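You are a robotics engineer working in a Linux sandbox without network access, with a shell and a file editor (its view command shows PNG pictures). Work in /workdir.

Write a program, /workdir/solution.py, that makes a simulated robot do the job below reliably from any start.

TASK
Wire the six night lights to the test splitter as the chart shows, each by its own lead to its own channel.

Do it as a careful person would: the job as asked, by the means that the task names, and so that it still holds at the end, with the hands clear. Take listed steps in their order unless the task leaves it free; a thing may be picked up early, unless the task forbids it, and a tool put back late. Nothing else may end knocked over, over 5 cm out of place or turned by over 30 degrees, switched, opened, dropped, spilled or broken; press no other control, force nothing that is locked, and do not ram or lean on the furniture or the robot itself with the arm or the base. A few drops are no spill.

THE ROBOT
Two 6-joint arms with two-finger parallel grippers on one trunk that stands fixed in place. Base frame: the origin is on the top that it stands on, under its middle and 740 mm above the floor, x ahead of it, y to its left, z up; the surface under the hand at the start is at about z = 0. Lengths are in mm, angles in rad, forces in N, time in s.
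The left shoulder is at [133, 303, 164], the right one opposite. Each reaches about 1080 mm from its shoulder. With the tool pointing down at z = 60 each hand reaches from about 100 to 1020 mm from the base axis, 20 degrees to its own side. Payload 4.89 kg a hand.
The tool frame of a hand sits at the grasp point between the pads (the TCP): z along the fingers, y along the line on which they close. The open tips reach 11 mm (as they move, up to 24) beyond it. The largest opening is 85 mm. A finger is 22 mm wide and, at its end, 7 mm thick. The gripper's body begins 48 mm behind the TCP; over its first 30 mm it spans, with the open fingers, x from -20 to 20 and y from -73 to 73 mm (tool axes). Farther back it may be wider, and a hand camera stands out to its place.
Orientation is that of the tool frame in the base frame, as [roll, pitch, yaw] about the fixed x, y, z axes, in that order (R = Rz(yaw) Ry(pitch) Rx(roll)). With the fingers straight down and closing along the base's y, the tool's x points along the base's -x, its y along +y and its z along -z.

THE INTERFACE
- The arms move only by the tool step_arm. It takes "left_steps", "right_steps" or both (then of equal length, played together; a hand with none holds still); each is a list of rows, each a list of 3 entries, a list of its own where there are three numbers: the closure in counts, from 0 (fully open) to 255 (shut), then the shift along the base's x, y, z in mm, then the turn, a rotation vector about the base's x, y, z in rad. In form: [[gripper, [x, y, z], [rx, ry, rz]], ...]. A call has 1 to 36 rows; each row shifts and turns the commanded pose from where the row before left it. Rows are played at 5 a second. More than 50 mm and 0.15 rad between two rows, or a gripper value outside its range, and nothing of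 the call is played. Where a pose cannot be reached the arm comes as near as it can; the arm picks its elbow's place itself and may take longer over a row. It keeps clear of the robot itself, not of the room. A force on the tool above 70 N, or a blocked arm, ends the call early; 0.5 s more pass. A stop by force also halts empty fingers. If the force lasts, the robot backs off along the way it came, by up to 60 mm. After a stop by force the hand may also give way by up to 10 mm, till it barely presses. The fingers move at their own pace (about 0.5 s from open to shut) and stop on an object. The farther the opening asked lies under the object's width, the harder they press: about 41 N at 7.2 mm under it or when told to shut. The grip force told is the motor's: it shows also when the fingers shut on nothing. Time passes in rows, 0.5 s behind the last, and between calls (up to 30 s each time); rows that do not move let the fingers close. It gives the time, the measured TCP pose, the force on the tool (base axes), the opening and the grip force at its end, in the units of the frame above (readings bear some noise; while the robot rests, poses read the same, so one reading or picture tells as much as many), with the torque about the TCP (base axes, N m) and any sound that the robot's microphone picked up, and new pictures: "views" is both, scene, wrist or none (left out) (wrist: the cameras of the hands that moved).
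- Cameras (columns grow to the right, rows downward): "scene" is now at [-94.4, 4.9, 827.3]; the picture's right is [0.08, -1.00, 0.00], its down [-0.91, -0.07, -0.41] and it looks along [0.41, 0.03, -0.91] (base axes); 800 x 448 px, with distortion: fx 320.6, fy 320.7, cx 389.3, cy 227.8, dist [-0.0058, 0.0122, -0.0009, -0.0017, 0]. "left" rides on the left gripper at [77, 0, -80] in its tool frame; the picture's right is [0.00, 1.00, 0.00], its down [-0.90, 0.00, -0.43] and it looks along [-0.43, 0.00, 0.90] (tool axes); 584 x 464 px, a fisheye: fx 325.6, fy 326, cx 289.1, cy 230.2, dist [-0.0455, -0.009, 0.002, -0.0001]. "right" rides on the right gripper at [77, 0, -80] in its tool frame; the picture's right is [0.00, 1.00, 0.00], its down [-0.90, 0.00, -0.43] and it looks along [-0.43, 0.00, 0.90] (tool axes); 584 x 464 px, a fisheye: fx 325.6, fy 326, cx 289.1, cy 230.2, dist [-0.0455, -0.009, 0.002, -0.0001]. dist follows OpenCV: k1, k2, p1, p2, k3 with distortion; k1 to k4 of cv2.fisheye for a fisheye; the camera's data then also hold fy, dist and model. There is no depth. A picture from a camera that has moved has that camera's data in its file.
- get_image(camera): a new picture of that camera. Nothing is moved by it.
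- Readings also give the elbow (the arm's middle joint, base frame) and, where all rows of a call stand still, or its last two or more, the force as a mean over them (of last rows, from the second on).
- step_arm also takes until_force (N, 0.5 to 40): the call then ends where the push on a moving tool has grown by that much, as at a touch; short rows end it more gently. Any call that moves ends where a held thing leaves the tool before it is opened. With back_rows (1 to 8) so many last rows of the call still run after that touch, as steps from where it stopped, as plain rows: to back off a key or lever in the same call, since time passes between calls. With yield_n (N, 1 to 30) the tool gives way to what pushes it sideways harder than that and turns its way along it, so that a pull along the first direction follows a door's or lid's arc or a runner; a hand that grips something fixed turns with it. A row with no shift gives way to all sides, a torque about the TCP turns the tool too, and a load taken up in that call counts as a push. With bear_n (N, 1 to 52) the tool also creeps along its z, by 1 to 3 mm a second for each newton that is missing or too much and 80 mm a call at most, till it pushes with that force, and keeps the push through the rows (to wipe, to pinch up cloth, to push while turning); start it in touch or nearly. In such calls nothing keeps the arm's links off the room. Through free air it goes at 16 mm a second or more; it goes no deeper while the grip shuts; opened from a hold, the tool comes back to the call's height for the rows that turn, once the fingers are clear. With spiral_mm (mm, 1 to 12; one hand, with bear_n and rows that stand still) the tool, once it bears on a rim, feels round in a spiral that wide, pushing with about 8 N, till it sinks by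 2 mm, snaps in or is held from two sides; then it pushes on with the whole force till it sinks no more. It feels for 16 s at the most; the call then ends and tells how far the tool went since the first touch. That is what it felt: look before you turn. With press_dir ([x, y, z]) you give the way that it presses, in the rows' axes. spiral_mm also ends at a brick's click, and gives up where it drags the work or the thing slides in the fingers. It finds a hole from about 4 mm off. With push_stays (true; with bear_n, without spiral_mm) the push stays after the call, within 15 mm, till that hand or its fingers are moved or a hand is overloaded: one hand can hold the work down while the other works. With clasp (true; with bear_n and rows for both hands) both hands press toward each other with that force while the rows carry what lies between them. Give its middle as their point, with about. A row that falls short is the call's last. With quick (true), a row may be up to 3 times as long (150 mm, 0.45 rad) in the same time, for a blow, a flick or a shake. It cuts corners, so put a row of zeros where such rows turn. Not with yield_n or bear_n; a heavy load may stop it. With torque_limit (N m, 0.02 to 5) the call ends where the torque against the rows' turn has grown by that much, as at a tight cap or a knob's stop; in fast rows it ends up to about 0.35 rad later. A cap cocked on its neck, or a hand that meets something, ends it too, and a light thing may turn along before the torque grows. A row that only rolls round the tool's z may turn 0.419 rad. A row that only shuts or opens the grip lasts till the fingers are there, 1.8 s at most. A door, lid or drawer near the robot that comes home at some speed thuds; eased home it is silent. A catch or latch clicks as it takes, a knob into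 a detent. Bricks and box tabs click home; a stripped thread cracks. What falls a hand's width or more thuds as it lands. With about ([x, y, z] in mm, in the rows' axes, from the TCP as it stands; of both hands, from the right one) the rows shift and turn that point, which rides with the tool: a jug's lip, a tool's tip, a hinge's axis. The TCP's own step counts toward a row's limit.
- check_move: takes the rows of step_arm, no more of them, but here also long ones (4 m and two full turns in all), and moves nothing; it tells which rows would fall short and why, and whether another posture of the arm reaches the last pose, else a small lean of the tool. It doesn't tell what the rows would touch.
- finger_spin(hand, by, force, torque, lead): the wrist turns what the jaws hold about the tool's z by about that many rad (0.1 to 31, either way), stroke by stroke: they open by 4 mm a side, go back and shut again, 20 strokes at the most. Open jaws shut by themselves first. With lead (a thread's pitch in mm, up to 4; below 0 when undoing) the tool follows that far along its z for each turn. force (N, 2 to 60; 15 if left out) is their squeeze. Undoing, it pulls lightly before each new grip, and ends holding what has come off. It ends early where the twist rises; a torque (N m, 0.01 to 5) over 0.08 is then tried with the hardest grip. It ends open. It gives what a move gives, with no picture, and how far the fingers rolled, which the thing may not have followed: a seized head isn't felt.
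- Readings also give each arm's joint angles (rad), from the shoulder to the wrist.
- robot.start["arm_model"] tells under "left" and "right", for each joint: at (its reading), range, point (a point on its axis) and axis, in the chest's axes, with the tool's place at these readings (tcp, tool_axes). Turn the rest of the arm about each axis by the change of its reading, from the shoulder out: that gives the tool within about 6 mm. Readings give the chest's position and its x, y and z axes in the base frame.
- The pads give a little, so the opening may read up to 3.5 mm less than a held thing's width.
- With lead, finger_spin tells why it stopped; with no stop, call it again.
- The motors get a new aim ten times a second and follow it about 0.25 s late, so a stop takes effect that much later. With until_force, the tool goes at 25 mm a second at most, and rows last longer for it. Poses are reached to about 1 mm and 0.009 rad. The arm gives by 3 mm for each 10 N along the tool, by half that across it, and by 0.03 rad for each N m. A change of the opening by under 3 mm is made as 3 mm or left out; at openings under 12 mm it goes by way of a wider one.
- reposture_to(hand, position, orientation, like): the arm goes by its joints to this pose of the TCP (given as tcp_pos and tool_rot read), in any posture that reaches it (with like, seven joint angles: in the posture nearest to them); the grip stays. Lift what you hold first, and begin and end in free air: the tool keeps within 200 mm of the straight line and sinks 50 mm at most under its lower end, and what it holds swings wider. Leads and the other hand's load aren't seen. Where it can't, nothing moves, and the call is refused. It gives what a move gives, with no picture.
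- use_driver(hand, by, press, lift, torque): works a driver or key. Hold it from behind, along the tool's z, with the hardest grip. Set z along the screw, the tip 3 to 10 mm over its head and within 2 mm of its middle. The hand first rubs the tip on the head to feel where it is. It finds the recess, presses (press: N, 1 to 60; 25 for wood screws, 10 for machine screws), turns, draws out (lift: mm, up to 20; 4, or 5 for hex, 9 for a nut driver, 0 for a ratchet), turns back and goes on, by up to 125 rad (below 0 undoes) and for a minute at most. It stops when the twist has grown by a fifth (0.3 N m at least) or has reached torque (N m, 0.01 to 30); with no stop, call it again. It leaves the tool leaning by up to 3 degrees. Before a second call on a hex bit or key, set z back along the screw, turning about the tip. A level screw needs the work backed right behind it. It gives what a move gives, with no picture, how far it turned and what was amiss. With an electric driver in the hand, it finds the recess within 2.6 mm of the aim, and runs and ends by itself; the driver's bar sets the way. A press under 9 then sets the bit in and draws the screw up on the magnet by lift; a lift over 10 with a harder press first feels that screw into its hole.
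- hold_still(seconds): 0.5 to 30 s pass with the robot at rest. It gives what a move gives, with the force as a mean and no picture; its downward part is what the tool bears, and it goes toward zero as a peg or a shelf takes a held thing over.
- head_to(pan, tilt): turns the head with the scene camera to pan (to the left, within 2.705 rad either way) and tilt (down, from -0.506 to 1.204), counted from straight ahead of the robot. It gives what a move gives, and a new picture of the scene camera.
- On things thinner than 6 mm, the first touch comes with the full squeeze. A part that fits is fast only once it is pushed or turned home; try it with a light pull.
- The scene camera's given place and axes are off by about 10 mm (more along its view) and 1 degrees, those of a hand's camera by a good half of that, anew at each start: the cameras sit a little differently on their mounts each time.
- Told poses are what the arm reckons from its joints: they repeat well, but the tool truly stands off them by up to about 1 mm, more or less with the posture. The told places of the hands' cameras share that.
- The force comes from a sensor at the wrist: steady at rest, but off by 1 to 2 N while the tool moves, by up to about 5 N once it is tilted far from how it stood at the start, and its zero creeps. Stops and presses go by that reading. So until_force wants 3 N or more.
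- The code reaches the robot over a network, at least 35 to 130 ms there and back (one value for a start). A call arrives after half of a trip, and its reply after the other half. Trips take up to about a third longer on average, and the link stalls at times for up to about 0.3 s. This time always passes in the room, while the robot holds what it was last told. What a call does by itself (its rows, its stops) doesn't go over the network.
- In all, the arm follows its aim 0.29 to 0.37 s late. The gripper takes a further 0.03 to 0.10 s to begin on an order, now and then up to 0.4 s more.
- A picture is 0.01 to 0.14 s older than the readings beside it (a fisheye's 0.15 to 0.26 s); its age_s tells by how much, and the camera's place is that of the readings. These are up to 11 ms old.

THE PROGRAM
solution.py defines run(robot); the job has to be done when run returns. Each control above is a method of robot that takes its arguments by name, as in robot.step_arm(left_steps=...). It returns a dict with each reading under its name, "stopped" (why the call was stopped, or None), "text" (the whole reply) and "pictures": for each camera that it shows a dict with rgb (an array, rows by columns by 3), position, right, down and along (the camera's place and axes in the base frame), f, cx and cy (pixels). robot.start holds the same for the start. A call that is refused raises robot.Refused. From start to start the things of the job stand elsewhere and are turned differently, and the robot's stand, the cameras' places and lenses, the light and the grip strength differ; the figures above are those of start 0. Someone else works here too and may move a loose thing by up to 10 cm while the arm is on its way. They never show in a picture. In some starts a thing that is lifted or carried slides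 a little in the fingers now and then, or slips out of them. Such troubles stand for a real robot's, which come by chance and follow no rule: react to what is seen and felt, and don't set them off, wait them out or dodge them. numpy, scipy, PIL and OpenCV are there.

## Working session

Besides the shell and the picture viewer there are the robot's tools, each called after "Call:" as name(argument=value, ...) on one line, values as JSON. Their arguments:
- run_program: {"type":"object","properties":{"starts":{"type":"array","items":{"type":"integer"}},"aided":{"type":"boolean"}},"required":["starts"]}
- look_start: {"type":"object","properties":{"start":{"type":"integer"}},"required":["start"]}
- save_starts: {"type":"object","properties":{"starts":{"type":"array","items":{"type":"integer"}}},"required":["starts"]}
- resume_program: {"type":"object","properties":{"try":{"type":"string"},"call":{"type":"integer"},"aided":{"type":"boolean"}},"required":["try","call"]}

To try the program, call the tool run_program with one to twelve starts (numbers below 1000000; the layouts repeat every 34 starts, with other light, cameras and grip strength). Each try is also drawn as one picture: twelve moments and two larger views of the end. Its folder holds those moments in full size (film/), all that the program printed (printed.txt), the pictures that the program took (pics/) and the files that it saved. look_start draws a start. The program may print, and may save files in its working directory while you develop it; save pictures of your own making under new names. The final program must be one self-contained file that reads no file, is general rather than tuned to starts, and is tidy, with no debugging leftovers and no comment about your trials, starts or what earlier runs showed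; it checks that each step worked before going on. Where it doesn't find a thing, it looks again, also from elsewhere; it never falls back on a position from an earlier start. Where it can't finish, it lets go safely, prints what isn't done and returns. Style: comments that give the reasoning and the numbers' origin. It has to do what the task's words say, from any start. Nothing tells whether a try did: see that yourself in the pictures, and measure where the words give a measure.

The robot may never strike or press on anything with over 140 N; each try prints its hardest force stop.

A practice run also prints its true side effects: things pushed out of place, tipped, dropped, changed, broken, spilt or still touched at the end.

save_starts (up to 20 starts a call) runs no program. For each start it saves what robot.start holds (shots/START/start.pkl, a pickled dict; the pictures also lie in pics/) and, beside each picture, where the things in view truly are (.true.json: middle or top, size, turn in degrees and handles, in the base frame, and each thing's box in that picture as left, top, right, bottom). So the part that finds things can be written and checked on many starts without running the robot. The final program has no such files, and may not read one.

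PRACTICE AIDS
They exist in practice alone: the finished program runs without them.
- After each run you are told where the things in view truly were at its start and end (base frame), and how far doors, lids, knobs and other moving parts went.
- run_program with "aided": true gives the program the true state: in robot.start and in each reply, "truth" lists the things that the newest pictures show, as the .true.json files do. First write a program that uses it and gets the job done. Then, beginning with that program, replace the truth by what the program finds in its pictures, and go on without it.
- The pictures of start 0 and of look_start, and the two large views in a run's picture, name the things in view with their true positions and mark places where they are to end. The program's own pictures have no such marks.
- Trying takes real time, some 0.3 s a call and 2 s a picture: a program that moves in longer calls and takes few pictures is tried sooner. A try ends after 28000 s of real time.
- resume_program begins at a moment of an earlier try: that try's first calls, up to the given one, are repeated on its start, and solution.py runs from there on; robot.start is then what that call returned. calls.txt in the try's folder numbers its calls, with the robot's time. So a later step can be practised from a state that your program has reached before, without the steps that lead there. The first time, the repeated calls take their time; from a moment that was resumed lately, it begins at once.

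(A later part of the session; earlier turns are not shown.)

View /workdir/v/m1.png

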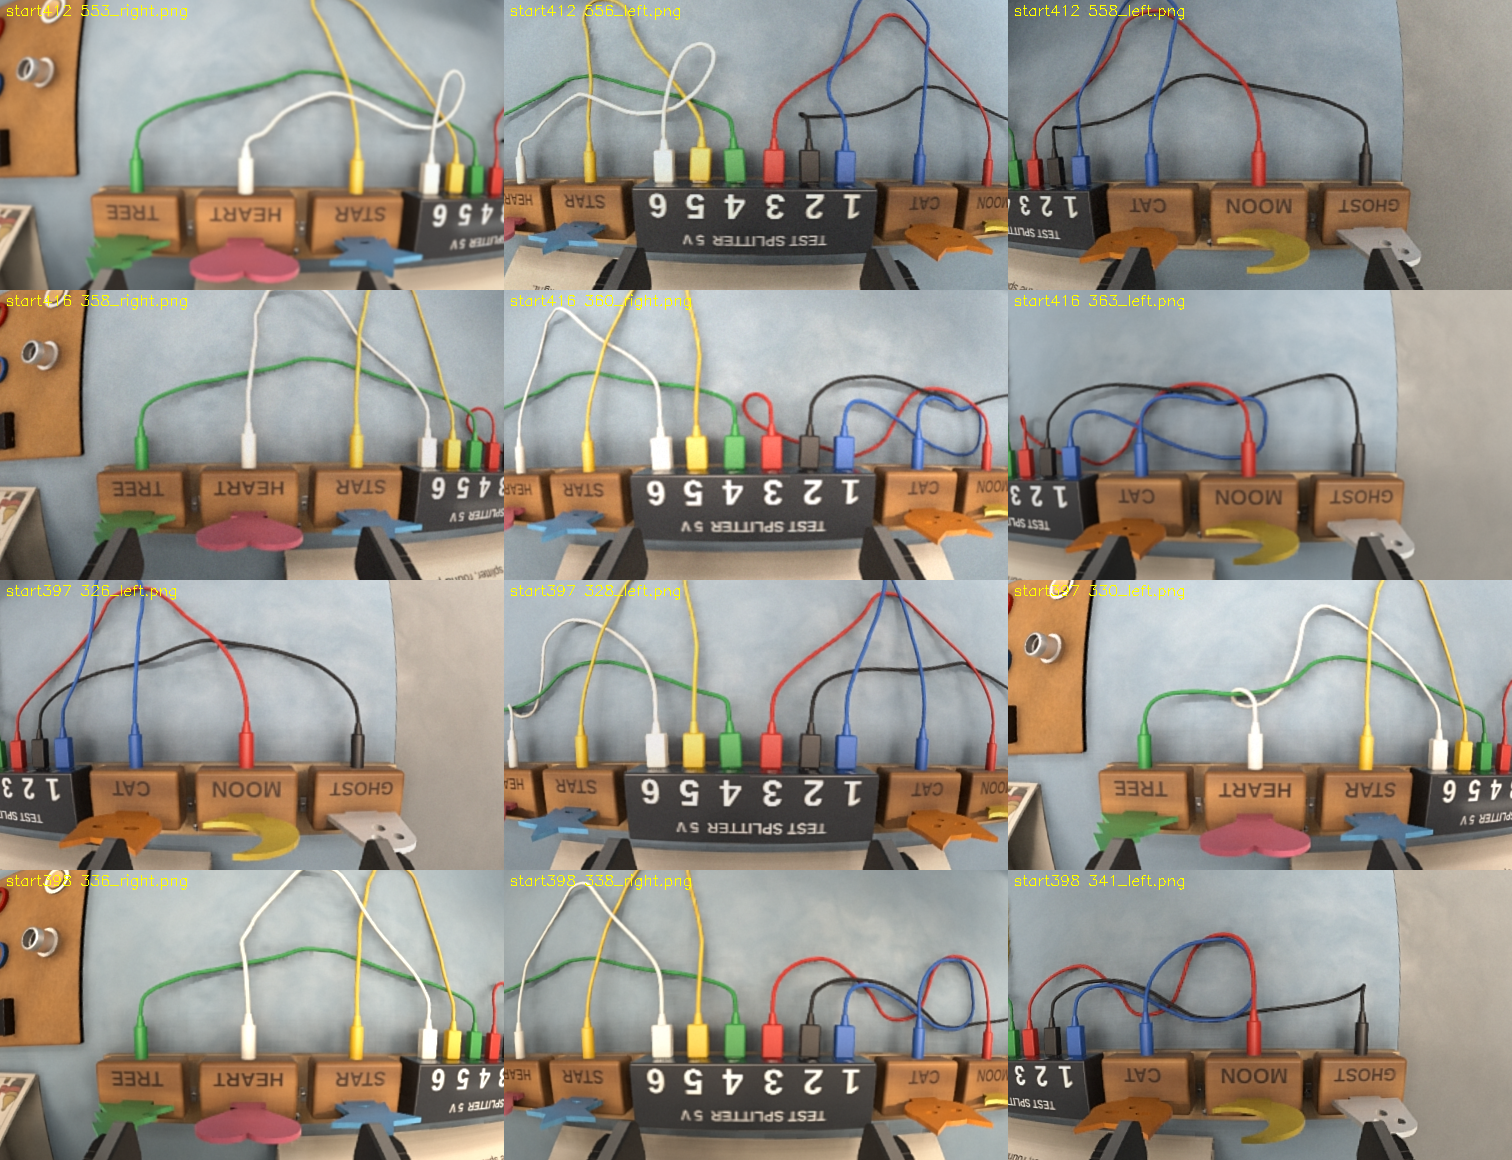

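View /workdir/v/m2.png

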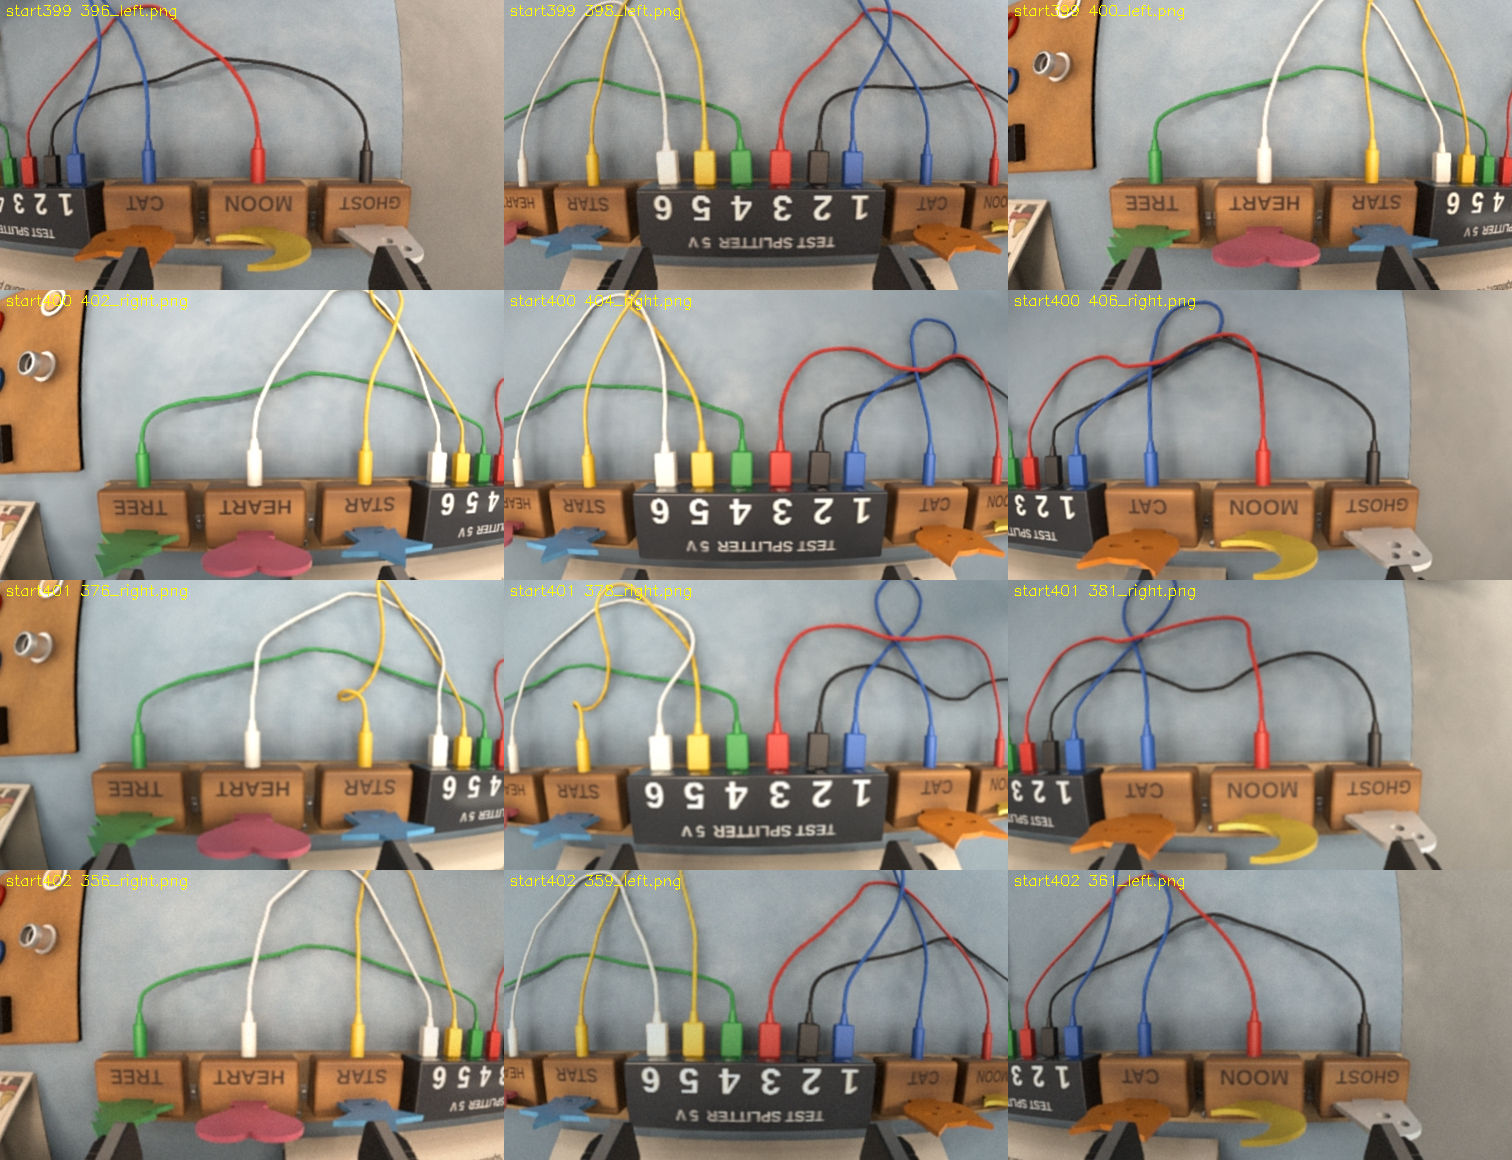

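View /workdir/v/m3.png

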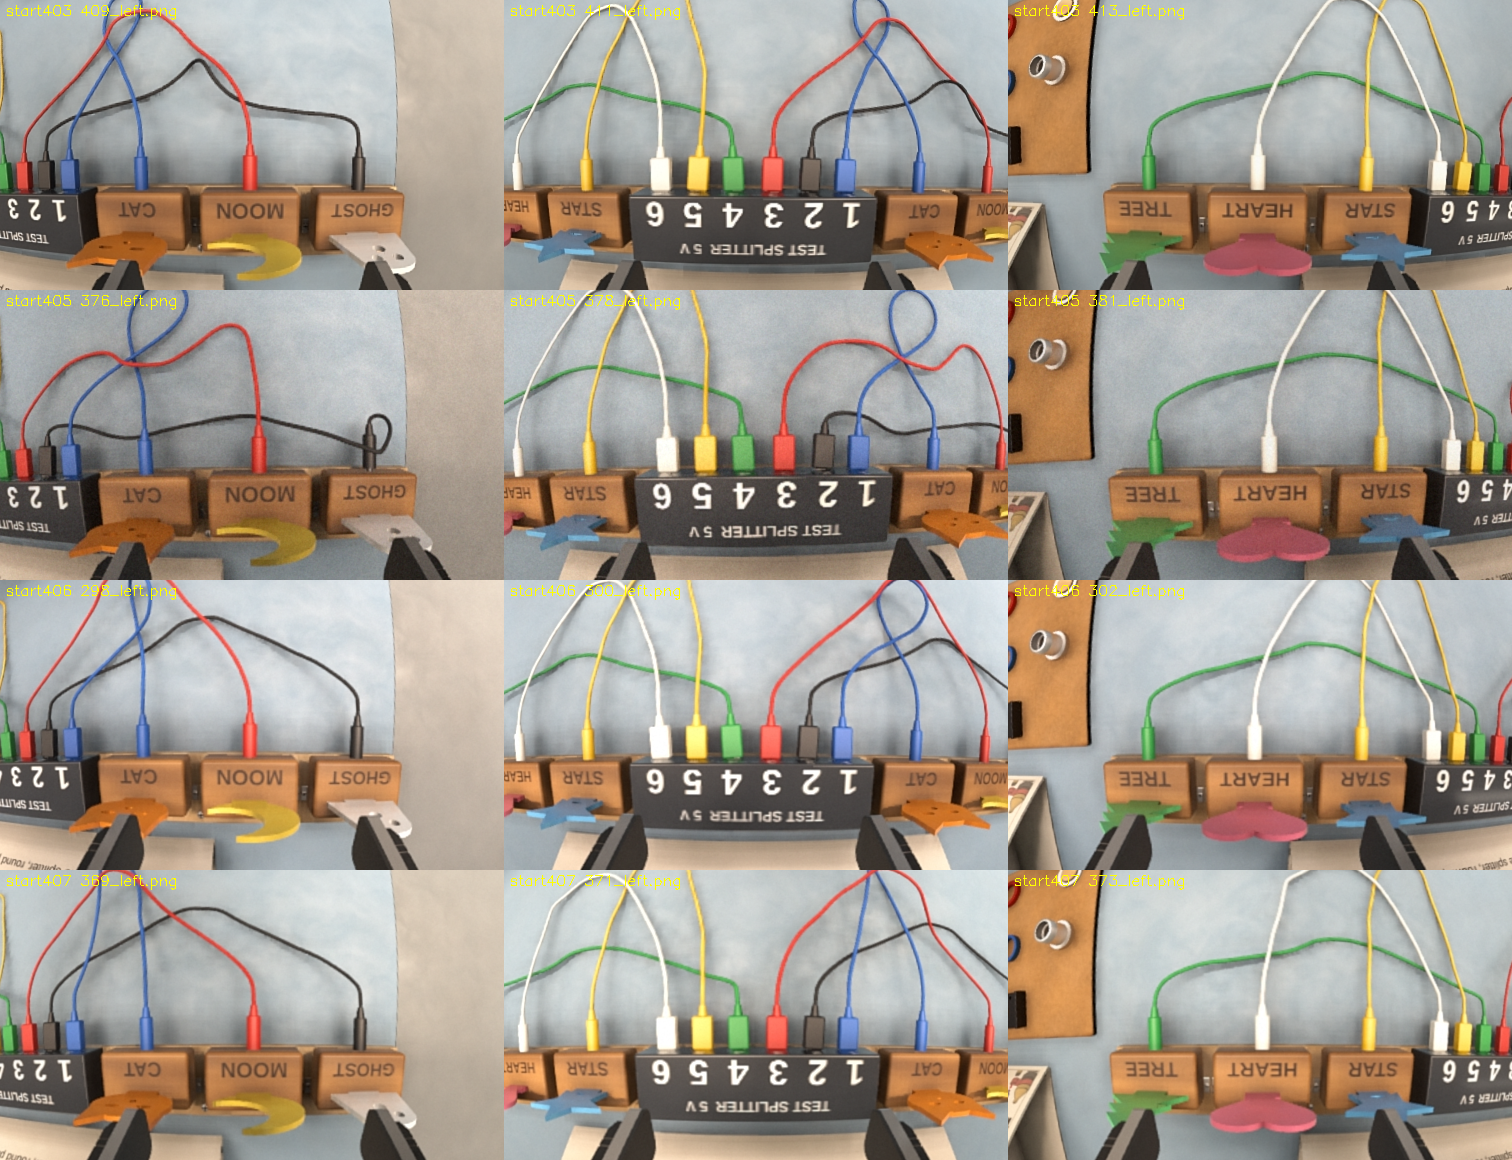

